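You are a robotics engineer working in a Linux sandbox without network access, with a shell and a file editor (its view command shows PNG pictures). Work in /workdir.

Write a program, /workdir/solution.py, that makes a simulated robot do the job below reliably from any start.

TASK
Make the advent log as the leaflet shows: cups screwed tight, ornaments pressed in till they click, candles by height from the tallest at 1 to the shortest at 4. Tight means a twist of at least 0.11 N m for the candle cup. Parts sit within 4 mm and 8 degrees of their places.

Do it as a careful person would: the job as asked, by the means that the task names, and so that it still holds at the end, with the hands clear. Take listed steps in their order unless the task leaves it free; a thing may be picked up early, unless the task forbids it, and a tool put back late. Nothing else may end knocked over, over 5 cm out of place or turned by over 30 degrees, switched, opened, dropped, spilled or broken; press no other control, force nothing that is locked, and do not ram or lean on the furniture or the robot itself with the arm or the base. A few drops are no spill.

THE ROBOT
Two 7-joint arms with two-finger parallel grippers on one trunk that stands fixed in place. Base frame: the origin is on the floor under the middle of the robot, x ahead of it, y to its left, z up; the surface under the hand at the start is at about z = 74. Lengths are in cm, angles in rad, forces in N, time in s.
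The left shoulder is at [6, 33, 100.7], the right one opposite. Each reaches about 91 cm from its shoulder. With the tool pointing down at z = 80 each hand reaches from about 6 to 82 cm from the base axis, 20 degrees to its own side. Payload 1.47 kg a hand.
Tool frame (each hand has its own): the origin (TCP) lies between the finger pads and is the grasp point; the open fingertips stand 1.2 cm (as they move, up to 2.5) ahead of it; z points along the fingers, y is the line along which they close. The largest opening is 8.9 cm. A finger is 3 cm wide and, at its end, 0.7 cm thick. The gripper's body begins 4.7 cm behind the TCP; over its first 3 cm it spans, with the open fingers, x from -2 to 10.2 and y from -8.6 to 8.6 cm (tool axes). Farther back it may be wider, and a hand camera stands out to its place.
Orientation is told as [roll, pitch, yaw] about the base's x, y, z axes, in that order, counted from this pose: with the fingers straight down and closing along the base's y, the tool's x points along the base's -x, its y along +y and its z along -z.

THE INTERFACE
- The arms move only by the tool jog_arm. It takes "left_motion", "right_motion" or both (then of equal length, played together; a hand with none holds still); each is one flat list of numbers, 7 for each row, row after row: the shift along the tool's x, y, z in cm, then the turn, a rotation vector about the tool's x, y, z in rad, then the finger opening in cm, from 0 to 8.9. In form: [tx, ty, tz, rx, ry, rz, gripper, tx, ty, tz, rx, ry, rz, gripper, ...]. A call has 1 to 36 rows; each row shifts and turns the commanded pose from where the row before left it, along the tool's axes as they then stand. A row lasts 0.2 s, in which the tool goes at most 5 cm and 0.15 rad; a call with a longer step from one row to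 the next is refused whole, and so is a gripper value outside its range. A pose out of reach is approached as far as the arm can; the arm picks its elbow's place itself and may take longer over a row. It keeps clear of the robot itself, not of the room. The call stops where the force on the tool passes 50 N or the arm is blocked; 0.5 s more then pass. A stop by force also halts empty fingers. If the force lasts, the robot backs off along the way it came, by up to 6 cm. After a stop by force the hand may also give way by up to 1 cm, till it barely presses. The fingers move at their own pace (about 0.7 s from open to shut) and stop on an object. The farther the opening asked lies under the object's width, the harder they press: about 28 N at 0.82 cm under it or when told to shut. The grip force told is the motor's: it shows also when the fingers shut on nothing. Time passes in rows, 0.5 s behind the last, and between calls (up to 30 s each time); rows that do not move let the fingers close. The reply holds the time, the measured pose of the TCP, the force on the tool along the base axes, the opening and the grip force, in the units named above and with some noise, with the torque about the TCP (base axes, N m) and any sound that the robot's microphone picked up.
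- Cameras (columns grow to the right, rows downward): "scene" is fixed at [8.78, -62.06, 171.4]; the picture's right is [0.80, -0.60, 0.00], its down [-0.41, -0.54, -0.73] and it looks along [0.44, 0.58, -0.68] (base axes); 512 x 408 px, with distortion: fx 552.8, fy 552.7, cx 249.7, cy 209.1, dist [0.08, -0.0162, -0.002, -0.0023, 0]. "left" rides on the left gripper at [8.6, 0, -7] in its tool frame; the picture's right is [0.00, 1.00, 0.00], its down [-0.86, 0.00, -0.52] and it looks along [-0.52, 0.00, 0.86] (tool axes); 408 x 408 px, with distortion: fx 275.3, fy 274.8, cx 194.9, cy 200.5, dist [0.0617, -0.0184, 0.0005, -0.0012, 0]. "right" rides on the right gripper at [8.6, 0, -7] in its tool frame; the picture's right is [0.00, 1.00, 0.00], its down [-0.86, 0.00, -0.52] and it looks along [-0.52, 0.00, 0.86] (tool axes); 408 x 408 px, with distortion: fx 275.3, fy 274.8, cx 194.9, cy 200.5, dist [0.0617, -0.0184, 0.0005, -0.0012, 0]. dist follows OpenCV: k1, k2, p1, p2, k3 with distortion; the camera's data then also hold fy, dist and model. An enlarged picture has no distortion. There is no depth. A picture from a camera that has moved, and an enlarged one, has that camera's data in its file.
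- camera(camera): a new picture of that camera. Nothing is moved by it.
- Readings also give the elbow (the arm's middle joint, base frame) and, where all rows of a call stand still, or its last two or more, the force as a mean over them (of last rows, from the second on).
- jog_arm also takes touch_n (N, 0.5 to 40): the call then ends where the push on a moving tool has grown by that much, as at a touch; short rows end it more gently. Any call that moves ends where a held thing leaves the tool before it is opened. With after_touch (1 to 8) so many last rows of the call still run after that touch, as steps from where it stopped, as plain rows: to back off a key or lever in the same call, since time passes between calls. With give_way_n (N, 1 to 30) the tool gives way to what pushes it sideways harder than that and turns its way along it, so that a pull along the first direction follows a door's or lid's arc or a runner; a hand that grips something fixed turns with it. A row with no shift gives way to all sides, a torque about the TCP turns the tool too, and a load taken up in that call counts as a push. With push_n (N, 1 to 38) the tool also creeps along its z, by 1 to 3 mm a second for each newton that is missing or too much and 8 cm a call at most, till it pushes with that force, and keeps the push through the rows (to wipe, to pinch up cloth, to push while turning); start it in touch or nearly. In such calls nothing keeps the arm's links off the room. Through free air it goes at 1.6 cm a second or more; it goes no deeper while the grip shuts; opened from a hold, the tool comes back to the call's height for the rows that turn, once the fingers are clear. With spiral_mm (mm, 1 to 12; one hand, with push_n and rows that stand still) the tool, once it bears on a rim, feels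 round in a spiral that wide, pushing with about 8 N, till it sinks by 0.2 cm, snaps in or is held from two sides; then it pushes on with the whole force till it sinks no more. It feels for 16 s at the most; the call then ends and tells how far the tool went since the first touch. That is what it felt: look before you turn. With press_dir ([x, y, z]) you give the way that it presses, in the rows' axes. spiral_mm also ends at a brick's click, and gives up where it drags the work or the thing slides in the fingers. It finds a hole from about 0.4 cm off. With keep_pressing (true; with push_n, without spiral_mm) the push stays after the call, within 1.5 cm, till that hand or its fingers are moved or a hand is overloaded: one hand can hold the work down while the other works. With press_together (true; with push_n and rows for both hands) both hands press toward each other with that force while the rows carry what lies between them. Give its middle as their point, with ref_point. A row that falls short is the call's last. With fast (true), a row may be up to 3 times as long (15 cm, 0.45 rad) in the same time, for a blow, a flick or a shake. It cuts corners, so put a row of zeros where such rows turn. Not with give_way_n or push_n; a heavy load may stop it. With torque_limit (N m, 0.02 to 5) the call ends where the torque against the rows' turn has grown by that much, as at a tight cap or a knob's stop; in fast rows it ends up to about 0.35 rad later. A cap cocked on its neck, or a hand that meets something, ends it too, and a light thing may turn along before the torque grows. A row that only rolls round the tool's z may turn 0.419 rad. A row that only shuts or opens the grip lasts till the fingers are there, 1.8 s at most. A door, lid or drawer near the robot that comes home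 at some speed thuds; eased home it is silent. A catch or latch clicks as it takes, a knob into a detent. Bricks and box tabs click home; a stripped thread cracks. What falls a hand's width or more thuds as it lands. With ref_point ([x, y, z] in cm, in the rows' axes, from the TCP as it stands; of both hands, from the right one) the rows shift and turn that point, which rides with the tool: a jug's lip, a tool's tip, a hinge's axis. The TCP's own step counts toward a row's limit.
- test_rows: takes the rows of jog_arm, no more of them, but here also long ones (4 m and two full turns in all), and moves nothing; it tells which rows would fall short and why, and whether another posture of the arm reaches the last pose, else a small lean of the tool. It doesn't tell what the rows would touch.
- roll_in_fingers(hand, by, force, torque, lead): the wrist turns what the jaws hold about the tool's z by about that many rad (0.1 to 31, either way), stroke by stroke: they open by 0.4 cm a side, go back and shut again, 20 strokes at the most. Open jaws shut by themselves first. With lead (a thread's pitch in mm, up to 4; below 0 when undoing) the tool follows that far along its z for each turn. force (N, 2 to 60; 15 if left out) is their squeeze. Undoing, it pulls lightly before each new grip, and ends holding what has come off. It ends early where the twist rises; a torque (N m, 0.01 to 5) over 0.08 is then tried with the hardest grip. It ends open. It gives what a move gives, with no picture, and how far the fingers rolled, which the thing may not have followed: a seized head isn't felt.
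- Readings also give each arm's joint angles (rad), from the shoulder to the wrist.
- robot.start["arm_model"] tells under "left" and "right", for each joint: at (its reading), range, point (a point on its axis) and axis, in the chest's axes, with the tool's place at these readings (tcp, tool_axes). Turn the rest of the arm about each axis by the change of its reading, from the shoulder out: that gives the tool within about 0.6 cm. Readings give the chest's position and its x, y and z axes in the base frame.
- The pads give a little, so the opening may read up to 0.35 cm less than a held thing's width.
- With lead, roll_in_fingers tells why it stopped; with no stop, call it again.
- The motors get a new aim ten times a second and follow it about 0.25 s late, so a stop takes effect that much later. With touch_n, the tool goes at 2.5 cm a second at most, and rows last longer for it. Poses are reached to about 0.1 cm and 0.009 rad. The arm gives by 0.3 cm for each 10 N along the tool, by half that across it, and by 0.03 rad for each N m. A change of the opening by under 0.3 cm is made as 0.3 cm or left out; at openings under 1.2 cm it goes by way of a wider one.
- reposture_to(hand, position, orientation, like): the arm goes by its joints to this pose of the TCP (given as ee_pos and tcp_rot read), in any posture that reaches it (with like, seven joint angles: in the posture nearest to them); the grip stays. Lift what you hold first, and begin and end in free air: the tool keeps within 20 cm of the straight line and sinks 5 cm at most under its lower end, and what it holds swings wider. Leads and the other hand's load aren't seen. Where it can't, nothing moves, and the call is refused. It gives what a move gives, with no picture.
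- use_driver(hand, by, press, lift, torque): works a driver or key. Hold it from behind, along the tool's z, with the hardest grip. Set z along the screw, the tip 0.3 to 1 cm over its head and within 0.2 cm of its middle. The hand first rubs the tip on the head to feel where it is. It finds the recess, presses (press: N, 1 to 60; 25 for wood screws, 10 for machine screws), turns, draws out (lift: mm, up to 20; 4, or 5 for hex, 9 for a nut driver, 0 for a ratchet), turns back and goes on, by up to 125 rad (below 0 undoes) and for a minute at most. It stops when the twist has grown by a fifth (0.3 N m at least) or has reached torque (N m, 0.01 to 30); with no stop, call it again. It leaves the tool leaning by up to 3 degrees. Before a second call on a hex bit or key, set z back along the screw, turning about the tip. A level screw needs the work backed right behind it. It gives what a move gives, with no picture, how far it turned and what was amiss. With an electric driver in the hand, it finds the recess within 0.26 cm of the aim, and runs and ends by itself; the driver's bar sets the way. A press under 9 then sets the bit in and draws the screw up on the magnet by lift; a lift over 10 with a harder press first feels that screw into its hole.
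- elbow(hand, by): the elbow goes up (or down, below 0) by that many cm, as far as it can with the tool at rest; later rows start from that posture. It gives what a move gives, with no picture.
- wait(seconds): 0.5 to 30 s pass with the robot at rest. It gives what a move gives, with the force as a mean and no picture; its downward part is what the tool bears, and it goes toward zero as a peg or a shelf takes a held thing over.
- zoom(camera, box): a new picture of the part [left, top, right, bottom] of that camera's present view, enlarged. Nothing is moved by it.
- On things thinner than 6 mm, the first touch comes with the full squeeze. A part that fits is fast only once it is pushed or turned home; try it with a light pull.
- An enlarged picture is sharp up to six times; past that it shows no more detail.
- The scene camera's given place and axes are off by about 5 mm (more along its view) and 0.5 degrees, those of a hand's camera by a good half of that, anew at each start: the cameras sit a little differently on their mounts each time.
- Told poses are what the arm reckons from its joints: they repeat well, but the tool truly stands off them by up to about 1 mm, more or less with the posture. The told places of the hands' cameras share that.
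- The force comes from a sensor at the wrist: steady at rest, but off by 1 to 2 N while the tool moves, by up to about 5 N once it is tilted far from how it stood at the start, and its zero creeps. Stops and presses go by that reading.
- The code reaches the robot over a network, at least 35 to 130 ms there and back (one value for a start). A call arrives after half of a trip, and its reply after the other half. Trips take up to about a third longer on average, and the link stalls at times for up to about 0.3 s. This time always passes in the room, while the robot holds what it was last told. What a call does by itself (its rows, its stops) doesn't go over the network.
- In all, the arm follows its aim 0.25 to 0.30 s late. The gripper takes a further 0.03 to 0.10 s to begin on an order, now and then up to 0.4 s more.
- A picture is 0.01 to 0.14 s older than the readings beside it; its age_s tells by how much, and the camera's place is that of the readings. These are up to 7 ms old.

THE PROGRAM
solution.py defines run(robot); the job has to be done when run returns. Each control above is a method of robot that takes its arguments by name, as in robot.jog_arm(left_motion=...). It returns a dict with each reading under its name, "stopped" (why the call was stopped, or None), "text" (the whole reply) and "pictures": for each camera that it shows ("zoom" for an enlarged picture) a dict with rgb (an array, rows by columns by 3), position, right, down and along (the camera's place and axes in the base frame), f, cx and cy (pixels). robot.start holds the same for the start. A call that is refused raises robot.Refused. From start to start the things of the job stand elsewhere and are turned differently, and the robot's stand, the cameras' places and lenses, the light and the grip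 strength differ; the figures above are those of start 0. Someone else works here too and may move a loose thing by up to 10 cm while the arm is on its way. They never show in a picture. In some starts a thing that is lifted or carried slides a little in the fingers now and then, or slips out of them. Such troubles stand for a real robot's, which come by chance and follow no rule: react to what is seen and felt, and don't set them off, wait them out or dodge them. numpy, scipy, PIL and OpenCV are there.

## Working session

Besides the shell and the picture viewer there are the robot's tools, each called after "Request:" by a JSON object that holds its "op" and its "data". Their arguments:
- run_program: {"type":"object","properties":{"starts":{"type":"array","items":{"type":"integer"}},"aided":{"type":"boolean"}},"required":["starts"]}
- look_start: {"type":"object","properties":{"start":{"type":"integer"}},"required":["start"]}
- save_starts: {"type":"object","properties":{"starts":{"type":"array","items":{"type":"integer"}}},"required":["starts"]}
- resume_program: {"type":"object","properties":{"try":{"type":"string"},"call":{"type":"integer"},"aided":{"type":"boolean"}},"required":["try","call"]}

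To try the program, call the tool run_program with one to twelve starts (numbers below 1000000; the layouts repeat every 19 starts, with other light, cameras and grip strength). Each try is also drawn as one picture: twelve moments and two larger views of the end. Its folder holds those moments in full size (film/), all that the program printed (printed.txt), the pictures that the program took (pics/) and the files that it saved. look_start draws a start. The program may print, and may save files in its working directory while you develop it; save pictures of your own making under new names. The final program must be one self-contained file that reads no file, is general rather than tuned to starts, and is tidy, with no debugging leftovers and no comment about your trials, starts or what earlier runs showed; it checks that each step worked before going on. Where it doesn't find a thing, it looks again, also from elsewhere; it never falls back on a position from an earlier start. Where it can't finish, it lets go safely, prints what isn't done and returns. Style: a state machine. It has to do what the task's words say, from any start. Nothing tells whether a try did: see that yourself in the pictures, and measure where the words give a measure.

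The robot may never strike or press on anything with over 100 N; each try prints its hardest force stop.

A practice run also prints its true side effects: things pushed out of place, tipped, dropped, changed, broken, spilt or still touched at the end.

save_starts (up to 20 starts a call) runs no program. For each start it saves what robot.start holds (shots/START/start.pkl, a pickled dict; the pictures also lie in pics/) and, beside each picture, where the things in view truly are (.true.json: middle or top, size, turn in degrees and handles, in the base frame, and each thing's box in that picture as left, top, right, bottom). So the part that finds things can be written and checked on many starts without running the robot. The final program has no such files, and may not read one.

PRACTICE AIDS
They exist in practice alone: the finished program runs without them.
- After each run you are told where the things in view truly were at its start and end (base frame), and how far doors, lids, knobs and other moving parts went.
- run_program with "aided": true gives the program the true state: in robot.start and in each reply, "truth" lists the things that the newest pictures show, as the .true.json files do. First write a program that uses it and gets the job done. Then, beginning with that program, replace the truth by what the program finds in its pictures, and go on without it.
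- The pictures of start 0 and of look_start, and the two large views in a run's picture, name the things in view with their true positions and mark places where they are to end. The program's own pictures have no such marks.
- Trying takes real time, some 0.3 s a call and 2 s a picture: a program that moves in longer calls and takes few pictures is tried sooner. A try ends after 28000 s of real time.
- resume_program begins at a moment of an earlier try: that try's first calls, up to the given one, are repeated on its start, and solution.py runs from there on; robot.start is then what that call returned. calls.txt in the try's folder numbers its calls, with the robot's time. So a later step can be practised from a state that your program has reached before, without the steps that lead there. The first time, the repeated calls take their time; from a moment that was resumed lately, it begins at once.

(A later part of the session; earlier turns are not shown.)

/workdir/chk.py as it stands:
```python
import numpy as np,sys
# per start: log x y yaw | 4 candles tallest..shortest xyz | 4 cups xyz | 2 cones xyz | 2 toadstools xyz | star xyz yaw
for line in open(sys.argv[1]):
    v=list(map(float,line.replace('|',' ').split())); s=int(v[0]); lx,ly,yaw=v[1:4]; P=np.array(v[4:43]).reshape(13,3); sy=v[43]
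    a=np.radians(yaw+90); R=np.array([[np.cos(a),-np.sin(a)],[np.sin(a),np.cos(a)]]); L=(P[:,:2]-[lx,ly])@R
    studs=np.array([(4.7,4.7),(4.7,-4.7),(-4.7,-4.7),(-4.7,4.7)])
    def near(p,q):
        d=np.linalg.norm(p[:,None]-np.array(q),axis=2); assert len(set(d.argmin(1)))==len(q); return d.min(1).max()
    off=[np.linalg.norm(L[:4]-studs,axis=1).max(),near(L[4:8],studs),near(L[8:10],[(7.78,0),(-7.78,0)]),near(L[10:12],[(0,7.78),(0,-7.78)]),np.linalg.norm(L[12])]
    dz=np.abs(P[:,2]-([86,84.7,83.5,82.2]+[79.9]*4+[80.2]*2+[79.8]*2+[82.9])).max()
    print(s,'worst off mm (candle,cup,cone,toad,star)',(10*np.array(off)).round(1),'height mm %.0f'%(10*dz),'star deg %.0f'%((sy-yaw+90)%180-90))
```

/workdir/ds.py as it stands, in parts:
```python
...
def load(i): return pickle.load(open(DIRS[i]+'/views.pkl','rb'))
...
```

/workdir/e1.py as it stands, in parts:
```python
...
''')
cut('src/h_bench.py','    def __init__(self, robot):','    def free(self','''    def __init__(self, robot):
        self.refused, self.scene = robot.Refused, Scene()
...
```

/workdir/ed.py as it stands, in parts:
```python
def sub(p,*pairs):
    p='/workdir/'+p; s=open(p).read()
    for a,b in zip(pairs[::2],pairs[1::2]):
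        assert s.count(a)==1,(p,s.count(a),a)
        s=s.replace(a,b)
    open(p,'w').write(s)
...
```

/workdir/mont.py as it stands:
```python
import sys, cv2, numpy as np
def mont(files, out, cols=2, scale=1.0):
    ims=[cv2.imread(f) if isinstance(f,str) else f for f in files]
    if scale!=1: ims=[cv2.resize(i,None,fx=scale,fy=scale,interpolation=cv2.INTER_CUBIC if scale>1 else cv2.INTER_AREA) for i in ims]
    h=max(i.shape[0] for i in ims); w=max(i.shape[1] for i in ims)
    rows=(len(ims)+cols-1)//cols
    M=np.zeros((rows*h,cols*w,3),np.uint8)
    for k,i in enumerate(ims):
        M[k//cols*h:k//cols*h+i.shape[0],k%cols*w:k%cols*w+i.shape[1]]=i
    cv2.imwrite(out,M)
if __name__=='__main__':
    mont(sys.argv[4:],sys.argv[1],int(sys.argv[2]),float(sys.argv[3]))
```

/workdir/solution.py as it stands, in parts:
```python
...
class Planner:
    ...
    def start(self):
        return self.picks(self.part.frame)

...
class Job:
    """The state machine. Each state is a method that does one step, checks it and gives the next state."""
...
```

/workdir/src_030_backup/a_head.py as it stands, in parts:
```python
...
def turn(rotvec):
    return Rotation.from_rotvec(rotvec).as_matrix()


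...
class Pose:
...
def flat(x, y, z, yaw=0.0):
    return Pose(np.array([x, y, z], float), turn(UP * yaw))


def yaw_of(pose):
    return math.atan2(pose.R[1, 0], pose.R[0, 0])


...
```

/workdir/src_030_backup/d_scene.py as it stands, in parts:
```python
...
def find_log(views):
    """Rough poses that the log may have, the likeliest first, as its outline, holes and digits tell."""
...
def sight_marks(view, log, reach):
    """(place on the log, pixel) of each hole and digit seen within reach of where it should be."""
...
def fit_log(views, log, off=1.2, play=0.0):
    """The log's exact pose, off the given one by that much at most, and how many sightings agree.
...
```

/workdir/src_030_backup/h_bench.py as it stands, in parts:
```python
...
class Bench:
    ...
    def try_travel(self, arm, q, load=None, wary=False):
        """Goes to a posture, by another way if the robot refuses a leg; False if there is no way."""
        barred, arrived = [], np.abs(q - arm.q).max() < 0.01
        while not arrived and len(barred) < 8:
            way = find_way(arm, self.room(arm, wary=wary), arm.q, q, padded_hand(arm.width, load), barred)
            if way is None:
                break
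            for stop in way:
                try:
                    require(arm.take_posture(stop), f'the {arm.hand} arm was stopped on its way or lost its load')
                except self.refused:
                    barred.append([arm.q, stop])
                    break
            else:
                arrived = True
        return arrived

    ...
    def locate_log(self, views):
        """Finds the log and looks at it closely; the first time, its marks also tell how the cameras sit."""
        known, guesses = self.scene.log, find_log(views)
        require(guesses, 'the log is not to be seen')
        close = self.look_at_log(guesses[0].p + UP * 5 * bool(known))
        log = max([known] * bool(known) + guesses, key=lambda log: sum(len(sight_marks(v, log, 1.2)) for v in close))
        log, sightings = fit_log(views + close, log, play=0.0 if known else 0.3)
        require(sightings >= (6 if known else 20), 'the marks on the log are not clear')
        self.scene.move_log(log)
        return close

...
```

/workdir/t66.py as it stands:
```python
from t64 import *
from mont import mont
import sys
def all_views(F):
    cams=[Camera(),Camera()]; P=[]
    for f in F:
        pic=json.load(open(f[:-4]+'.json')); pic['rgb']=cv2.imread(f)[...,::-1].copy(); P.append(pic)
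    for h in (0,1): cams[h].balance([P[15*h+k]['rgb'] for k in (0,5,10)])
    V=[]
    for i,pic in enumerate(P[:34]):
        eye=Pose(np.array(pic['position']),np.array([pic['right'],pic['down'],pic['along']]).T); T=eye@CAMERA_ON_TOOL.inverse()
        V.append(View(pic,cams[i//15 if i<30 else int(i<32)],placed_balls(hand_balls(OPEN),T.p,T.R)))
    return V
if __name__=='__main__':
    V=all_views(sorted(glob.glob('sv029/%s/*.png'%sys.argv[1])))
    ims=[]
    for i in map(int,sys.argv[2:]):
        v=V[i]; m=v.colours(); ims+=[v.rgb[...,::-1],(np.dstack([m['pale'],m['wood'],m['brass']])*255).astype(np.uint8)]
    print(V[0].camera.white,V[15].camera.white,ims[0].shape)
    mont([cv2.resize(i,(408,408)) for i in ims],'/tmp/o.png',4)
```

```bash
cd /workdir && cat > r030.txt <<'E'
330 52.6 8.2 75 | 46.9 4.8 86.0 49.3 13.9 84.7 58.4 11.5 83.5 56.0 2.4 82.2 | 58.4 11.5 79.9 49.3 13.9 79.9 46.9 4.8 79.9 56.0 2.4 79.9 | 45.1 10.2 80.2 60.2 6.2 80.2 | 50.6 0.6 79.8 54.6 15.7 79.8 | 52.6 8.2 82.9 -105
333 63.4 4.7 -179 | 68.3 0.1 86.0 58.8 -0.2 84.7 58.6 9.3 83.5 68.0 9.4 82.2 | 68.0 9.5 79.9 58.8 -0.1 79.9 68.2 0.1 79.9 58.6 9.3 79.9 | 63.3 12.5 80.2 63.6 -3.1 80.2 | 55.6 4.5 79.8 71.2 4.8 79.8 | 63.4 4.7 82.9 -179
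334 59.5 5.1 -90 | 64.2 9.8 86.0 64.2 0.4 84.7 54.8 0.4 83.5 54.8 9.8 82.2 | 54.8 0.4 79.9 54.8 9.8 79.9 64.2 0.4 79.9 64.2 9.8 79.9 | 51.7 5.1 80.2 67.3 5.1 80.2 | 59.5 -2.7 79.8 59.5 12.9 79.8 | 59.5 5.1 82.9 -90
335 63.0 -1.6 -88 | 67.5 3.2 86.0 67.8 -6.1 84.7 58.5 -6.5 83.5 58.1 2.9 82.2 | 58.1 2.9 79.9 67.5 3.3 79.9 67.9 -6.1 79.9 58.5 -6.5 79.9 | 70.8 -1.3 80.2 55.2 -1.9 80.2 | 63.3 -9.4 79.8 62.7 6.2 79.8 | 63.0 -1.6 82.9 93
336 64.7 3.8 -92 | 69.6 8.3 86.0 69.2 -1.1 84.7 59.8 -0.7 83.5 60.2 8.7 82.2 | 69.6 8.3 79.9 60.2 8.7 79.9 69.2 -1.1 79.9 59.8 -0.7 79.9 | 56.9 4.1 80.2 72.5 3.5 80.2 | 64.4 -4.0 79.8 65.0 11.6 79.8 | 64.7 3.8 82.9 -92
337 61.5 8.6 -89 | 66.1 13.4 86.0 66.3 4.0 84.7 56.9 3.8 83.5 56.7 13.2 82.2 | 56.7 13.2 79.9 66.3 4.0 79.9 56.9 3.8 79.9 66.1 13.4 79.9 | 69.3 8.8 80.2 53.7 8.4 80.2 | 61.3 16.4 79.8 61.7 0.8 79.8 | 61.5 8.6 82.9 -89
338 61.2 -1.3 -98 | 66.5 2.7 86.0 65.2 -6.6 84.7 55.9 -5.3 83.5 57.2 4.0 82.2 | 55.9 -5.3 79.9 66.5 2.7 79.9 57.2 4.0 79.9 65.2 -6.6 79.9 | 68.9 -2.4 80.2 53.5 -0.2 80.2 | 62.3 6.4 79.8 60.1 -9.0 79.8 | 61.2 -1.3 82.9 -99
339 59.8 -7.0 -90 | 64.5 -2.3 86.0 64.5 -11.7 84.7 55.1 -11.7 83.5 55.1 -2.2 82.2 | 64.5 -11.7 79.9 55.1 -2.2 79.9 55.1 -11.6 79.9 64.5 -2.3 79.9 | 52.0 -6.9 80.2 67.6 -7.0 80.2 | 59.8 -14.8 79.8 59.8 0.8 79.8 | 59.8 -7.0 82.9 89
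343 59.7 -7.1 -90 | 64.5 -2.4 86.0 64.4 -11.8 84.7 55.0 -11.7 83.5 55.0 -2.3 82.2 | 55.1 -2.3 79.9 64.5 -2.4 79.9 64.4 -11.8 79.9 55.0 -11.7 79.9 | 67.5 -7.1 80.2 51.9 -7.0 80.2 | 59.8 0.7 79.8 59.7 -14.9 79.8 | 59.7 -7.1 82.9 -89
344 62.3 8.9 -92 | 67.1 13.4 86.0 66.8 4.0 84.7 57.4 4.3 83.5 57.7 13.7 82.2 | 57.7 13.7 79.9 66.8 4.1 79.9 57.4 4.3 79.9 67.1 13.4 79.9 | 70.1 8.7 80.2 54.5 9.1 80.2 | 62.5 16.7 79.8 62.1 1.1 79.8 | 62.3 8.9 82.9 -92
345 59.0 -5.8 -91 | 63.8 -1.2 86.0 63.6 -10.6 84.7 54.2 -10.5 83.5 54.4 -1.1 82.2 | 54.2 -10.4 79.9 63.8 -1.2 79.9 54.4 -1.0 79.9 63.6 -10.6 79.9 | 51.2 -5.7 80.2 66.8 -6.0 80.2 | 58.9 -13.6 79.8 59.1 2.0 79.8 | 59.0 -5.8 82.9 -92
346 62.3 3.1 -13 | 58.7 8.8 86.0 67.9 6.7 84.7 65.8 -2.5 83.5 56.7 -0.4 82.2 | 67.9 6.7 79.9 56.7 -0.4 79.9 65.8 -2.5 79.9 58.8 8.8 79.9 | 64.0 10.8 80.2 60.6 -4.5 80.2 | 54.7 4.9 79.8 69.9 1.4 79.8 | 62.3 3.1 82.9 -13
E
python3 chk.py r030.txt; ls runs/030_start330/film; python3 mont.py /tmp/o.png 4 0.8 $(for s in 330 333 334 335 336 337 338 339 343 344 345 346; do ls runs/030_start$s/film/11_*.png | head -1; done); head -50 runs/030_start330/calls.txt | cut -c1-150 | tail -12
```

```text
330 worst off mm (candle,cup,cone,toad,star) [1.  1.  0.9 0.9 0. ] height mm 0 star deg 0
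333 worst off mm (candle,cup,cone,toad,star) [1.2 0.3 0.7 0.7 0. ] height mm 0 star deg 0
334 worst off mm (candle,cup,cone,toad,star) [0.  0.  0.2 0.2 0. ] height mm 0 star deg 0
335 worst off mm (candle,cup,cone,toad,star) [0.7 0.5 0.4 0.4 0. ] height mm 0 star deg 1
336 worst off mm (candle,cup,cone,toad,star) [0.5 0.5 0.4 0.4 0. ] height mm 0 star deg 0
337 worst off mm (candle,cup,cone,toad,star) [0.3 0.3 0.7 0.7 0. ] height mm 0 star deg 0
338 worst off mm (candle,cup,cone,toad,star) [0.1 0.1 0.2 0.2 0. ] height mm 0 star deg -1
339 worst off mm (candle,cup,cone,toad,star) [1.  1.  1.  0.2 0. ] height mm 0 star deg -1
343 worst off mm (candle,cup,cone,toad,star) [1.  1.4 1.  1.  0. ] height mm 0 star deg 1
344 worst off mm (candle,cup,cone,toad,star) [0.9 0.9 0.8 0.8 0. ] height mm 0 star deg 0
345 worst off mm (candle,cup,cone,toad,star) [0.8 0.3 0.7 0.4 0. ] height mm 0 star deg -1
346 worst off mm (candle,cup,cone,toad,star) [1.  0.9 1.3 0.5 0. ] height mm 0 star deg 0
00_0s.png
01_38s.png
02_99s.png
03_140s.png
04_236s.png
05_338s.png
06_518s.png
07_723s.png
08_891s.png
09_1044s.png
10_1287s.png
11_1496s.png
39 29.3 s reposture_to
40 33.5 s reposture_to
41 33.5 s zoom
42 35.8 s reposture_to
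43 35.8 s zoom
44 38.5 s reposture_to
45 41.1 s reposture_to
46 41.2 s zoom
47 43.4 s reposture_to
48 43.5 s zoom
49 45.1 s reposture_to
50 48.4 s reposture_to
```

View /tmp/o.png

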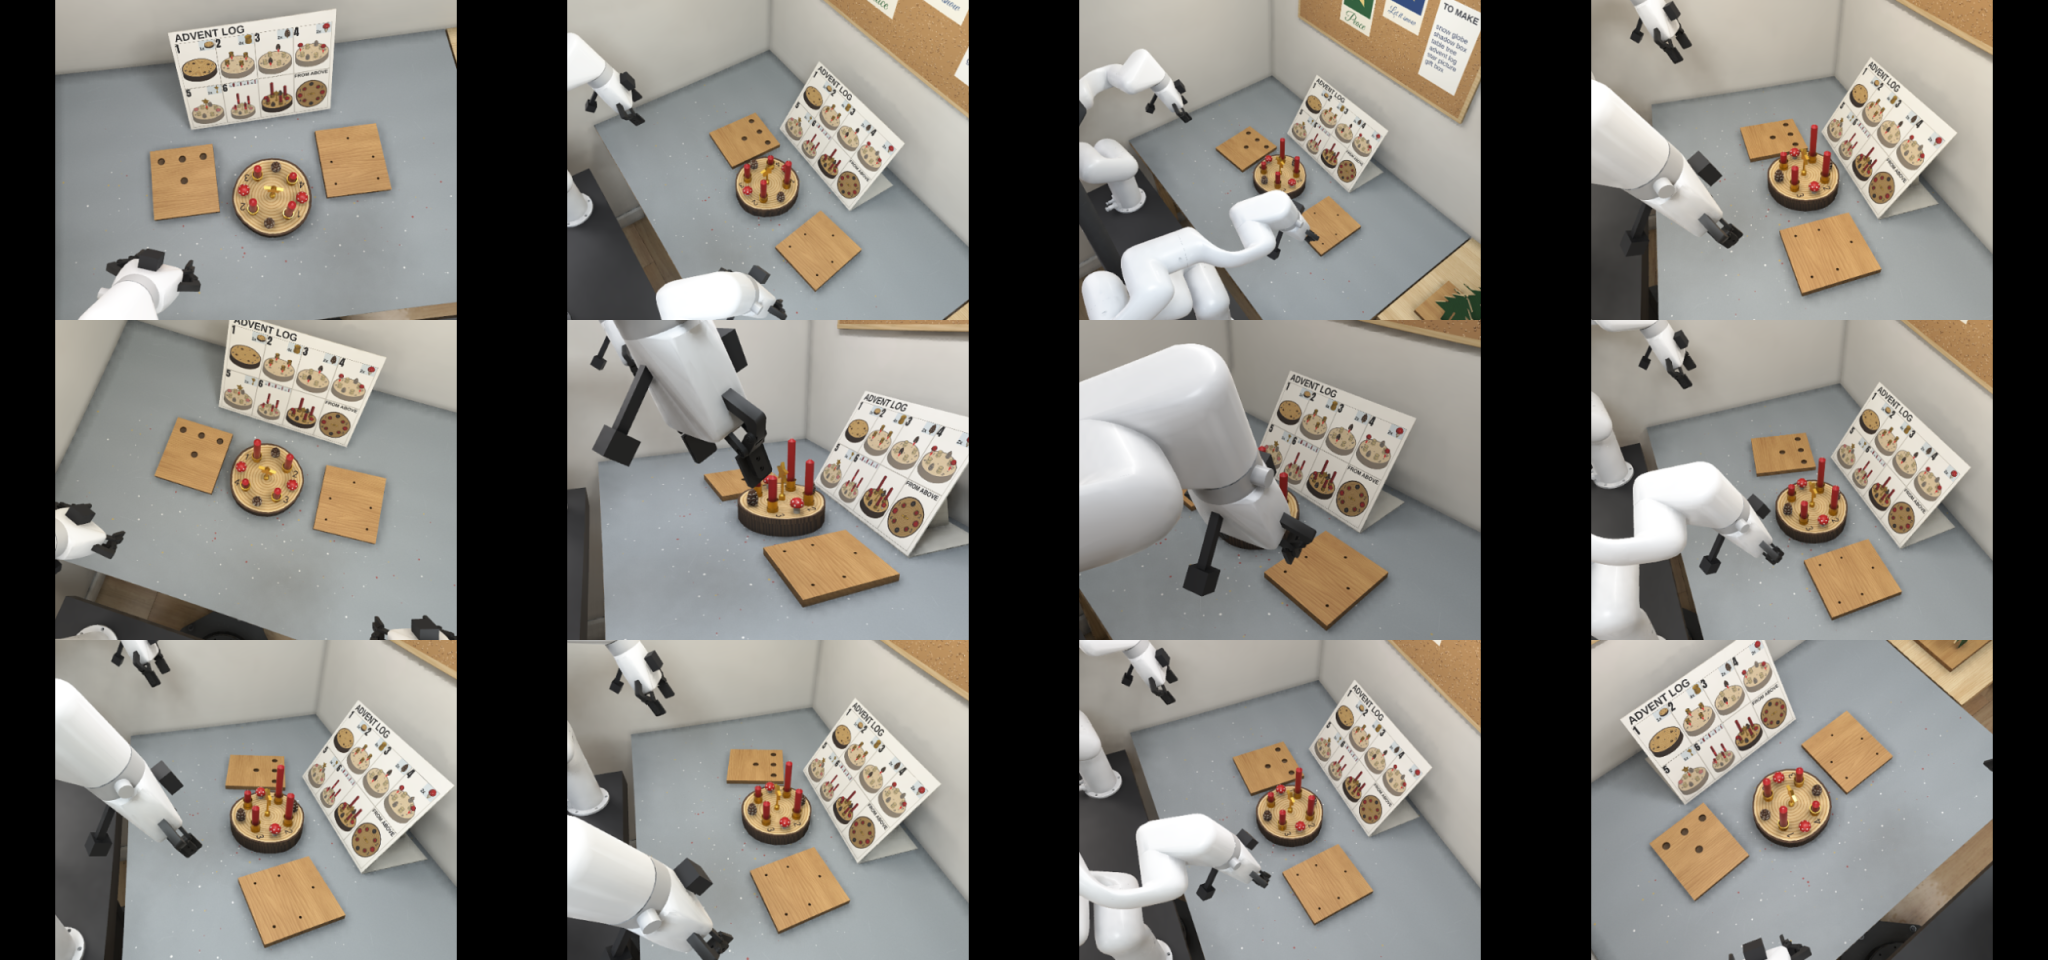

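```bash
cd /workdir && cat > t70.py <<'E'
from t66 import *
for s in sys.argv[1:]:
    F=sorted(glob.glob('runs/030_start%s/pics/*_zoom.png'%s),key=lambda f:int(os.path.basename(f).split('_')[0]))
    for o in (0,34)[:1+(s=='330')]:
        V=all_views(F[o:o+34]); Q=[v for i,v in enumerate(V[:30]) if i%5]; close=V[30:]
        G=find_log(Q)
        print(s,os.path.basename(F[o]),[(g.p[:2].round(1).tolist(),round(np.degrees(yaw_of(g))-90+180)%360-180,sum(len(sight_marks(v,g,1.2)) for v in close)) for g in G[:6 if s=='330' else 2]])
        log=max(G,key=lambda log:sum(len(sight_marks(v,log,1.2)) for v in close))
        log,n=fit_log(Q+close,log,play=.3); print('    fit',log.p[:2],round(np.degrees(yaw_of(log))-90+180)%360-180,n)
        if s=='330' and o==0: mont([v.rgb[...,::-1] for v in close],'/tmp/o.png',4)
E
python3 t70.py 330 333 334 335 336 337 338 339 343 344 345 346
```

```text
330 004_zoom.png [([52.9, 9.9], 84, 9), ([52.7, 10.1], -96, 10), ([50.5, 9.0], -18, 0), ([53.5, 8.8], -159, 9), ([50.5, 8.2], 105, 8), ([53.2, 10.3], -39, 6)]
    fit [52.702  9.919] -95 2
330 058_zoom.png [([52.6, 8.9], 75, 36), ([52.7, 8.9], -105, 20), ([54.7, 8.6], 0, 8), ([53.4, 8.8], -51, 7), ([53.4, 9.6], -162, 11), ([54.9, 8.5], 177, 7)]
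    fit [52.712  8.232] 75 65
333 004_zoom.png [([63.7, 4.4], -180, 36), ([63.6, 4.4], 0, 20)]
    fit [63.499  4.642] -179 62
334 005_zoom.png [([59.3, 4.8], -90, 36), ([59.4, 4.7], 90, 20)]
    fit [59.474  5.128] -90 65
335 005_zoom.png [([62.8, -1.7], -87, 36), ([62.8, -1.8], 93, 20)]
    fit [63.006 -1.621] -88 68
336 004_zoom.png [([65.0, 3.9], -93, 36), ([65.0, 3.8], 87, 20)]
    fit [64.845  3.823] -93 64
337 005_zoom.png [([61.2, 8.2], -90, 36), ([61.3, 8.1], 90, 20)]
    fit [61.487  8.513] -89 66
338 005_zoom.png [([61.2, -1.3], -99, 36), ([61.2, -1.4], 81, 20)]
    fit [61.282 -1.252] -98 71
339 005_zoom.png [([60.2, -7.2], -90, 33), ([60.2, -7.3], 90, 19)]
    fit [59.831 -7.084] -90 61
343 005_zoom.png [([60.1, -7.0], -90, 36), ([60.1, -7.5], 90, 20)]
    fit [59.866 -6.995] -90 64
344 005_zoom.png [([62.4, 8.9], -93, 36), ([62.4, 8.8], 87, 20)]
    fit [62.391  9.017] -92 66
345 005_zoom.png [([58.7, -5.6], -90, 36), ([58.8, -5.7], 90, 20)]
    fit [58.987 -5.815] -92 62
346 004_zoom.png [([62.3, 2.8], -12, 36), ([62.5, 2.9], 168, 20)]
    fit [62.296  3.188] -13 63
```

View /tmp/o.png

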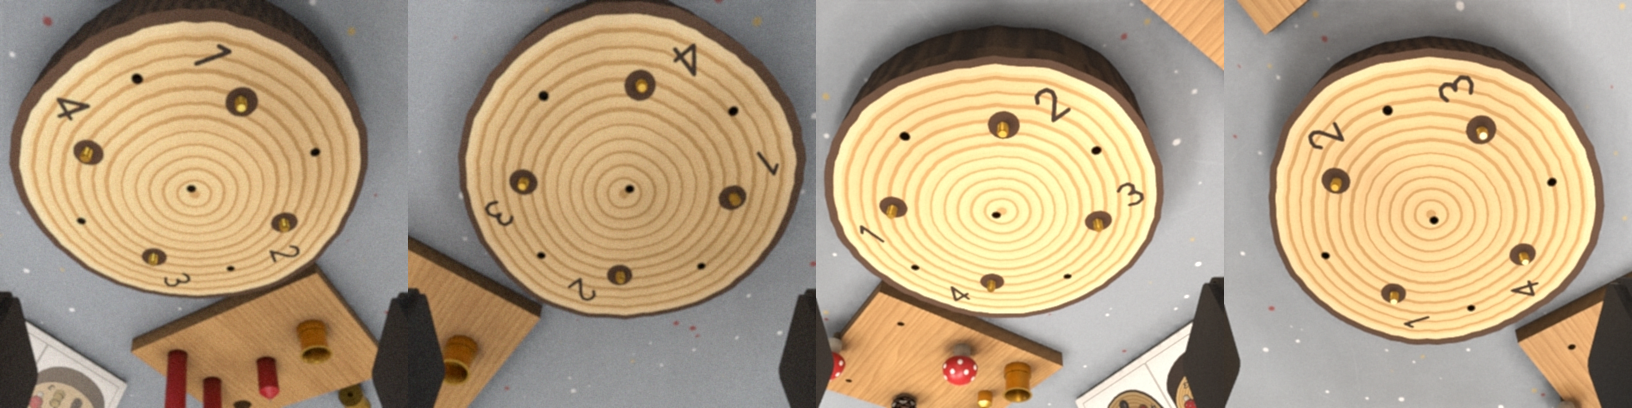

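```bash
cd /workdir && cat > t71.py <<'E'
from t66 import *
rng=np.random.default_rng(int(sys.argv[1]))
for s in sys.argv[1:]:
    F=sorted(glob.glob('runs/030_start%s/pics/*_zoom.png'%s),key=lambda f:int(os.path.basename(f).split('_')[0])); out=[]
    for extra in (0,1,1,1):
        V=all_views(F[:34]); Q=[v for i,v in enumerate(V[:30]) if i%5]; close=V[30:]
        E={c:Pose(extra*rng.normal(0,.25,3),turn(extra*rng.normal(0,np.radians(.3),3))) for c in (V[0].camera,V[15].camera)}
        for v in V: v.told=v.told@E[v.camera]
        G=find_log(Q); t0=time.time(); H=find_log(close); dt=time.time()-t0; r=[]
        for C in (G,G+H):
            for c in E: c.mount=flat(0,0,0)
            log=max(C,key=lambda log:sum(len(sight_marks(v,log,1.2)) for v in close))
            log,n=fit_log(Q+close,log,play=.3); r.append('%d@%d'%(n,round(np.degrees(yaw_of(log))-90+180)%360-180))
        out.append('/'.join(r))
    print(s,*out,'%.1fs'%dt,flush=True)
E
(python3 t71.py 330 333 334 335 336 337 > /tmp/a.txt & python3 t71.py 338 339 343 344 345 346 > /tmp/b.txt; wait); cat /tmp/a.txt /tmp/b.txt
```

```text
330 2@-95/63@75 63@75/63@75 39@75/63@75 2@80/52@76 0.4s
333 62@-179/62@-179 63@-179/62@-179 62@-179/62@-179 58@-179/62@-179 0.4s
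334 65@-90/65@-90 65@-90/65@-90 65@-90/65@-90 65@-90/65@-90 0.5s
335 68@-88/68@-88 68@-88/68@-88 66@-88/68@-88 58@-88/68@-88 0.4s
336 64@-93/64@-93 64@-93/64@-93 64@-93/64@-93 64@-93/64@-93 0.5s
337 66@-89/66@-89 66@-89/66@-89 59@-89/59@-89 66@-89/66@-89 0.4s
338 71@-98/71@-98 71@-98/71@-98 71@-98/71@-98 71@-98/71@-98 0.5s
339 61@-90/61@-90 61@-90/61@-90 61@-90/61@-90 49@-90/49@-90 0.5s
343 64@-90/64@-90 50@-90/63@-90 64@-90/61@-90 64@-90/64@-90 0.4s
344 66@-92/66@-92 66@-92/66@-92 66@-92/66@-92 66@-92/66@-92 0.4s
345 62@-92/62@-92 62@-92/62@-92 62@-92/62@-92 62@-92/62@-92 0.4s
346 63@-13/63@-13 63@-13/63@-13 63@-13/63@-13 63@-13/63@-13 0.9s
```

```bash
cd /workdir && python3 - <<'E'
from ed import *
sub('src/h_bench.py',"""        log = max([known] * bool(known) + guesses, key=lambda log: sum(len(sight_marks(v, log, 1.2)) for v in close))
""","""        guesses = [known] * bool(known) + find_log(close) + guesses
        log = max(guesses, key=lambda log: sum(len(sight_marks(view, log, 1.2)) for view in close))
""")
E
cat src/f_arm.py; grep -v "zoom\|reposture_to$\|jog_arm$" runs/030_start335/calls.txt | head
```

```text
# ---------------------------------------------------------------- the robot's body

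FINGERS_DOWN = np.diag([-1.0, 1.0, -1.0])
OPEN = 8.9
PAD_HALF, PAD_THICKNESS = 1.5, 0.7
CAMERA_ON_TOOL = Pose(np.array([8.6, 0, -7.0]), np.array([[0, -0.855, -0.5186], [1, 0, 0], [0, -0.5186, 0.855]]))


def tool_pose(position, angles):
    return Pose(np.array(position, float), Rotation.from_euler('xyz', angles).as_matrix() @ FINGERS_DOWN)


def viewpoint(point, distance, yaw, elevation):
    """The tool pose whose camera looks at the point from that distance and direction."""
    R = turn(UP * yaw) @ turn([0, elevation - math.asin(CAMERA_ON_TOOL.axis[2]), 0]) @ FINGERS_DOWN
    return Pose(point - R @ (CAMERA_ON_TOOL.axis * distance + CAMERA_ON_TOOL.p), R)


def fingertip(width):
    """How far the fingertips stand ahead of the TCP at this opening."""
    return math.sqrt(5.5 ** 2 - (width / 2 - 0.85) ** 2) - 3.0


def pad_balls(width):
    """The finger pads as balls (x, y, z, radius) in the tool's frame."""
    tip, y = fingertip(width), width / 2
    balls = [(x, y + dy, tip, 0) for x in (-PAD_HALF, -0.5, 0.5, PAD_HALF) for dy in (0, PAD_THICKNESS)]
    balls += [(x, y + 0.35, tip - back, 0.4) for x in (-1.15, -0.4, 0.4, 1.15) for back in (0.6, 1.5, 2.6, 3.8)]
    balls += [(x, y + 0.8, tip - back, 0.6) for x in (-0.4, 0.4) for back in (1.3, 2.4, 3.5, 4.7)]
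    return np.vstack([balls, np.array(balls) * [1, -1, 1, 1]])


def mask_finger(view, tool, width):
    """Takes out of a view what the nearer finger hides of a held part."""
    side, tip, mask = tool.inverse()(view.pose.p)[1], fingertip(width), view.blank()
    if abs(side) > width / 2:
        for half, back, ends in ((PAD_HALF, PAD_THICKNESS, (tip - 4.2, tip)), (0.9, 1.35, (tip - 7.0, tip - 0.6))):
            view.paint(mask, tool(grid((-half, half), np.sign(side) * (width / 2 + np.array([0, back])), ends)), grow=2)
    for image in view.evidence.values():
        image[mask > 0] = 128


def body_balls(width):
    """The gripper behind its pads, with its camera."""
    finger = np.array([0, width / 2 + 0.6, fingertip(width) - 5.0, 1.1])
    knuckle = np.array([0, np.interp(width, [0, 3, 5, OPEN], [4.3, 5.6, 6.4, 7.7]),
                        np.interp(width, [0, 3, 5, OPEN], [-4.3, -4.8, -5.4, -6.9]), 1.1])
    balls = np.vstack([np.linspace(finger, knuckle, 4), np.linspace(knuckle, [0, 4.2, -9.5, 1.3], 4)[1:],
                       [(x, y, -5.6, 1.0) for x in (-2.1, 2.1) for y in (0.7, 2.1, 3.5)],
                       [(0, 3.2, -6.8, 2.1), (0, 2.3, -9.8, 3.2), (0, 1.6, -13, 3.8)]])
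    return np.vstack([balls, balls * [1, -1, 1, 1], [(0, 0, -6.8, 2.1), (0, 0, -17, 4.2), (-4.0, 0, -10, 2.7),
                                                     (9.2, 0, -8.2, 2.1), (6.8, 0, -10, 1.3), (4.8, 0, -11.3, 1.3)]])


def hand_balls(width):
    return np.vstack([pad_balls(width), body_balls(width)])


def placed_balls(balls, p, R):
    """Balls of the tool's frame in the room, for one pose or for many."""
    centres = balls[:, :3] @ np.swapaxes(R, -1, -2) + p[..., None, :]
    return np.concatenate([centres, np.broadcast_to(balls[:, 3:], centres.shape[:-1] + (1,))], -1)


class Linkage:
    """One arm's kinematics, for many postures at once."""

    def __init__(self, start, hand):
        model, axes = start['arm_model'][hand], np.array(start['chest axes']).T
        chest = Pose(np.array(start['chest position'], float), axes)
        self.side, self.at, self.limits = SIDE[hand], np.array(model['at']), np.array(model['range'])
        self.points, self.axes = chest(model['point']), unit(np.array(model['axis']) @ axes.T)
        self.tool = chest @ Pose(np.array(model['tcp']), turn(rotvec_of(np.array(model['tool_axes']).T)))
        self.cross = np.array([np.cross(np.eye(3), axis) for axis in self.axes])
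        self.shoulder = self.points[0]

    def forward(self, q):
        """The tool's place and axes, and a point and the axis of each joint."""
        R, t = np.tile(np.eye(3), (len(q), 1, 1)), np.zeros((len(q), 3))
        points, axes = [], []
        for point, axis, K, angle in zip(self.points, self.axes, self.cross, (q - self.at).T[..., None, None]):
            points.append(R @ point + t)
            axes.append(R @ axis)
            R = R @ (np.eye(3) + np.sin(angle) * K + (1 - np.cos(angle)) * (K @ K))
            t = points[-1] - R @ point
        return R @ self.tool.p + t, R @ self.tool.R, np.stack(points, 1), np.stack(axes, 1)

    def tool_at(self, q):
        p, R, _, _ = self.forward(q[None])
        return Pose(p[0], R[0])

    def jacobian(self, q):
        p, R, points, axes = self.forward(q)
        return p, R, np.concatenate([np.cross(axes, p[:, None] - points), axes], 2).transpose(0, 2, 1)

    def inverse(self, p, R, near=None):
        """Elbow-up postures for these tool poses, and which of them reach their pose."""
        if near is None:
            wrist = p - 24 * R[:, :, 2] - self.shoulder
            q = np.tile([0, 0.4, 0, 1.5, 0, 1.1, 0], (len(p), 1))
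            q[:, 0] = -self.side * np.arctan2(wrist[:, 1], wrist[:, 0])
            twist = np.swapaxes(self.forward(q)[1], 1, 2) @ R
            sense = np.sign(self.axes[6] @ self.tool.axis)
            q[:, 6] = sense * np.arctan2(twist[:, 1, 0] - twist[:, 0, 1], twist[:, 0, 0] + twist[:, 1, 1])
        else:
            q = np.array(np.broadcast_to(near, (len(p), 7)))
        scale = np.array([1, 1, 1, 20, 20, 20.0])
        for _ in range(12):
            here, axes, J = self.jacobian(q)
            error = np.c_[p - here, rotvec_of(R @ np.swapaxes(axes, 1, 2))] * scale
            J = J * scale[:, None] * [1, 1, 0, 1, 1, 1, 1]
            step = np.einsum('nij,nik->nj', J, np.linalg.solve(J @ np.swapaxes(J, 1, 2) + np.eye(6), error[..., None]))
            q += step * np.minimum(1, 0.6 / (np.abs(step).max(1, keepdims=True) + 1e-9))
        if near is None:
            q[:, 6] = (q[:, 6] + np.pi) % (2 * np.pi) - np.pi
        return q, np.linalg.norm(error, axis=1) < 0.05

    def posture_for(self, point, look):
        """The posture for a look (distance, yaw, elevation) at a point, or as near to the point as the arm gets."""
        pose = viewpoint(np.array(point, float), look[0], -self.side * math.radians(look[1]), math.radians(look[2]))
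        p = pose.p + np.outer(np.arange(20), unit((self.shoulder - pose.p) * [1, 1, 0]))
        q, reached = self.inverse(p, np.tile(pose.R, (len(p), 1, 1)))
        return q[np.argmax(reached & (q[:, 3] > 0.7))]

    def spare(self, q):
        """How far postures are from the nearest limit of a joint."""
        return np.minimum(q - self.limits[:, 0], self.limits[:, 1] - q).min(1)

    def strain(self, q):
        """How awkward postures are, from 0 on.

        It is infinite near a joint's limit, a stretched arm or a straight wrist, and far across the robot's front."""
        spare, stretch, wrist, across = self.spare(q) - 0.15, q[:, 3] - 0.58, q[:, 5] - 0.25, 1.3 - q[:, 0]
        strain = (ramp(spare, 0.35, 0) + 2 * ramp(stretch, 0.45, 0) + ramp(wrist, 0.35, 0) + 2 * ramp(across, 0.45, 0)
                  + ramp(abs(q[:, 4]), 1, 2))
        return np.where(np.min([spare, stretch, wrist, across, q[:, 1] + 1.2], 0) > 0, strain, np.inf)

    def arm_balls(self, q):
        """The arm from the elbow to the flange, as balls."""
        p, R, points, axes = self.forward(q)
        elbow, wrist = points[:, 3], points[:, 5]
        bend = wrist + axes[:, 4] * np.sum((elbow - wrist) * axes[:, 4], 1, keepdims=True)
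        centres = [elbow, (elbow + bend) / 2, *(wrist + (bend - wrist) * k for k in (0, 0.2, 0.4, 0.6, 0.8)),
                   p - 22 * R[:, :, 2], p - 27 * R[:, :, 2], (elbow + self.shoulder) / 2]
        radii = np.broadcast_to(np.array([10, 11, 6, 6, 6, 6.5, 7, 5, 5, 7.5])[:, None], (len(q), 10, 1))
        return np.concatenate([np.stack(centres, 1), radii], 2)


class Arm(Linkage):
    """One arm with its readings, its gripper and its camera. Its aim is the pose that it was last told."""

    def __init__(self, robot, hand):
        super().__init__(robot.start, hand)
        self.robot, self.hand, self.camera, self.opening = robot, hand, Camera(), OPEN
        self.lens, self.clicks = robot.start['pictures'][hand], 0
        self.home = self.posture_for((66, 22 * self.side, LOG_TOP), (52, 20, 35))
        self.read(robot.start, None)

    def read(self, reply, aim):
        self.pose = tool_pose(reply[self.hand + '_ee_pos'], reply[self.hand + '_tcp_rot'])
        self.q, self.force, self.torque = (np.array(reply[f'{self.hand}_{name}'])
                                           for name in ('joint angles', 'wrist_force', 'ft_torque'))
        self.width = reply[self.hand + '_width']
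        sounds = ' '.join(line for line in reply.get('text', '').splitlines() if line.startswith('heard'))
        self.clicks += 'snap' in sounds or 'click' in sounds
        short = aim and np.linalg.norm(aim.p - self.pose.p) > 0.6 + 0.12 * np.linalg.norm(self.force)
        arrived = not (short or reply.get('stopped'))
        self.aim = aim if aim and arrived else self.pose
        return arrived

    def balls_at(self, q):
        tool = self.tool_at(q)
        return np.vstack([placed_balls(hand_balls(self.width), tool.p, tool.R), self.arm_balls(q[None])[0]])

    @property
    def balls(self):
        return self.balls_at(self.q)

    @property
    def holding(self):
        return self.opening == 0 and self.width > 0.2

    @property
    def eye(self):
        return self.pose @ CAMERA_ON_TOOL @ self.camera.mount

    def follow(self, poses, **options):
        """Leads the tool through the poses, one in each row; False if the robot stopped before the last."""
        for first in range(0, len(poses), 36):
            path = [self.aim, *poses[first:first + 36]]
            steps = [a.inverse() @ b for a, b in zip(path, path[1:])]
            rows = [round(float(x), 6) for step in steps for x in (*step.p, *rotvec_of(step.R), self.opening)]
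            if not self.read(self.robot.jog_arm(**{self.hand + '_motion': rows}, **options), path[-1]):
                return False
        return True

    def move(self, pose, step=2.0, **options):
        """Goes straight to the pose."""
        shift, twist = pose.p - self.aim.p, rotvec_of(pose.R @ self.aim.R.T)
        count = max(1, math.ceil(max(np.linalg.norm(shift) / step, np.linalg.norm(twist) / 0.12)))
        shares = np.arange(1, count + 1) / count
        return self.follow([self.aim.turned(twist * k, self.aim.p).shifted(shift * k) for k in shares], **options)

    def shift(self, by, **options):
        return self.move(self.aim.shifted(by), **options)

    def twist(self, angle, step=0.4, lead=0.0, **options):
        """Turns clockwise about the vertical through the fingertips, sinking by the lead in each turn."""
        plumb = angle_between(self.aim.axis, -UP) < 0.03
        axis, about = self.aim.axis if plumb else -UP, self.aim(UP * fingertip(self.width))
        count = max(1, math.ceil(abs(angle) / (step if plumb else min(step, 0.14))))
        return self.follow([self.aim.turned(axis * a, about).shifted(axis * lead * a / (2 * np.pi))
                            for a in np.arange(1, count + 1) * angle / count], **options)

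    def rest(self, rows=2, **options):
        return self.follow([self.aim] * rows, **options)

    def grip(self, opening):
        self.opening = float(np.clip(opening, 0, OPEN))
        return self.rest(1)

    def take_posture(self, q):
        """Goes to the posture joint by joint; a long move that the robot refuses is made in halves."""
        pose = self.tool_at(q)
        angles = Rotation.from_matrix(pose.R @ FINGERS_DOWN).as_euler('xyz')
        try:
            return self.read(self.robot.reposture_to(hand=self.hand, position=pose.p.tolist(),
                                                     orientation=angles.tolist(), like=q.tolist()), pose)
        except self.robot.Refused:
            if np.abs(q - self.q).max() < 1.5:
                raise
            return self.take_posture((self.q + q) / 2) and self.take_posture(q)

    def picture(self, box):
        return self.robot.zoom(camera=self.hand, box=[int(round(x)) for x in box])['pictures']['zoom']

    def box_round(self, point, size, rim=0.0):
        """The part of the camera's picture that shows that many cm round a point; None if it is out of view."""
        local, side = self.eye.inverse()(point), self.lens['rgb'].shape[0]
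        middle = self.lens['f'] * local[:2] / max(local[2], 1e-3) + [self.lens['cx'], self.lens['cy']]
        if local[2] < 3 or np.abs(middle / side - 0.5).max() > 0.5 - rim:
            return None
        half = np.clip(self.lens['f'] * size / local[2] / 2, side / 12, side / 2)
        middle = np.clip(middle, half, side - half)
        return [*(middle - half), *(middle + half)]
```

```bash
cd /workdir && grep -h "^      #" runs/02[1-6]_start*/dbg.txt runs/019_start*/dbg.txt runs/020_start*/dbg.txt | sed -E 's/.* w [0-9.]+ //; s/\(.q., array\([^)]*\)\)//' | sed -E 's/[0-9.]+/N/g' | sort | uniq -c | sort -rn | head -30 | cut -c1-220; grep -h -B4 "!! carry" runs/02[0-6]_start*/dbg.txt runs/019_start*/dbg.txt | grep "^      #" | grep rep | cut -c1-260 | tail -8
```

```text
  32861   
    673  stopped in row N (right): TOUCH 
    649  stopped in row N (left): TORQUE 
    376  stopped in row N (right): TORQUE 
    342  stopped in row N (left): TOUCH 
    252   ['heard: snap']
      2  stopped (right): the held thing left the tool 
      2  stopped (left): the held thing left the tool 
      1  stopped in row N (right): the held thing left the tool 
      1  stopped in row N (right): the force on the tool passed its limit at N N (the readings are from after the stop) ['heard: snap']
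      1  stopped in row N (right): the arm was blocked (hand on something outside) 
      1  stopped in row N (left): the held thing left the tool 
      1  stopped in row N (left): the force on the tool passed its limit at N N (the readings are from after the stop) ['heard: snap']
      1  stopped (left): the held thing left the tool ['heard: thud']
      1  stopped (left): the arm was blocked 
      1   ['heard: thud']
      #62 92 rep l  [55.99, -1.78, 84.56] [  0.  -0. 103.] F [1.6, -0.1, 0.1] Tz 0.03 w 0.0 ('q', array([ 0.6 ,  0.59,  0.01,  1.57, -0.01,  0.98, -0.74])) stopped (left): the held thing left the tool 
      #655 956 rep r  [53.48, -22.98, 83.28] [  43.  -15. -105.] F [-1.3, 2.0, -0.7] Tz -0.06 w 0.0 ('q', array([ 0.41,  0.15, -0.06,  2.42, -1.56,  0.56,  0.33])) stopped (right): the held thing left the tool 
      #182 291 rep r  [77.38, -25.42, 83.9] [   0.    7. -169.] F [-0.7, 0.4, -0.9] Tz 0.0 w 2.92 ('q', array([ 0.11,  0.94, -0.02,  1.04,  0.02,  1.05, -0.09]))  
      #183 293 rep r  [67.44, -16.69, 85.47] [  -0.    7. -163.] F [-2.7, -2.9, -1.7] Tz 0.04 w 0.0 ('q', array([ 0.24,  0.59,  0.02,  1.59, -0.01,  0.84, -0.03])) stopped (right): the held thing left the tool 
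      #260 400 rep l  [57.82, 41.22, 96.26] [  0.   8. 131.] F [0.2, 0.0, -0.2] Tz -0.02 w 0.0 ('q', array([-0.24,  0.14,  0.04,  1.9 ,  0.13,  1.04, -1.11])) stopped (left): the held thing left the tool ['heard: thud']
      #132 186 rep l  [63.98, 33.53, 84.11] [ -0.   0. -87.] F [0.3, -0.5, -0.1] Tz 0.0 w 2.92 ('q', array([ 0.  ,  0.5 , -0.01,  1.74,  0.01,  0.91,  1.61]))  
      #133 186 rep l  [64.0, 33.64, 84.18] [ -0.   0. -87.] F [0.1, 0.2, 0.4] Tz 0.01 w 0.0 ('q', array([ 0.  ,  0.5 , -0.02,  1.73,  0.01,  0.91,  1.61])) stopped (left): the held thing left the tool 
      #545 773 rep l  [36.73, -6.57, 109.38] [ -0. -39.   2.] F [0.7, -0.8, -1.1] Tz 0.05 w 2.81 ('q', array([ 1.11, -0.16,  0.04,  2.03, -0.71,  1.1 , -1.68]))  
```

```bash
cd /workdir && python3 - <<'E'
from ed import *
sub('src/f_arm.py',"""        self.width = reply[self.hand + '_width']
""","""        self.width, self.stopped = reply[self.hand + '_width'], reply.get('stopped') or ''
""","""        short = aim and np""","""        if 'passed its limit' in self.stopped or 'thud' in sounds or 'crack' in sounds:
            print('Warning:', self.stopped, sounds)
        short = aim and np""","not (short or reply.get('stopped'))","not (short or self.stopped)")
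sub('src/h_bench.py',"f'the {arm.hand} arm was stopped on its way or lost its load'","arm.stopped or f'the {arm.hand} arm fell short'")
E
./build.sh && awk 'length>120' solution.py; python3 unused.py; python3 -c "
import solution,pickle
class R:
    Refused=KeyError; start=pickle.load(open('shots/0/start.pkl','rb'))
j=solution.Job(R()); print(repr(j.bench.arms[0].stopped))"; cp solution.py final_031.py; rm -rf src_031_backup; cp -r src src_031_backup; diff final_030.py solution.py
```

```text
2285 solution.py
once __matmul__ 85
once __call__ 88
''
1149c1149
<         self.width = reply[self.hand + '_width']
---
>         self.width, self.stopped = reply[self.hand + '_width'], reply.get('stopped') or ''
1151a1152,1153
>         if 'passed its limit' in self.stopped or 'thud' in sounds or 'crack' in sounds:
>             print('Warning:', self.stopped, sounds)
1153c1155
<         arrived = not (short or reply.get('stopped'))
---
>         arrived = not (short or self.stopped)
1776c1778
<                     require(arm.take_posture(stop), f'the {arm.hand} arm was stopped on its way or lost its load')
---
>                     require(arm.take_posture(stop), arm.stopped or f'the {arm.hand} arm fell short')
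1851c1853,1854
<         log = max([known] * bool(known) + guesses, key=lambda log: sum(len(sight_marks(v, log, 1.2)) for v in close))
---
>         guesses = [known] * bool(known) + find_log(close) + guesses
>         log = max(guesses, key=lambda log: sum(len(sight_marks(view, log, 1.2)) for view in close))
```

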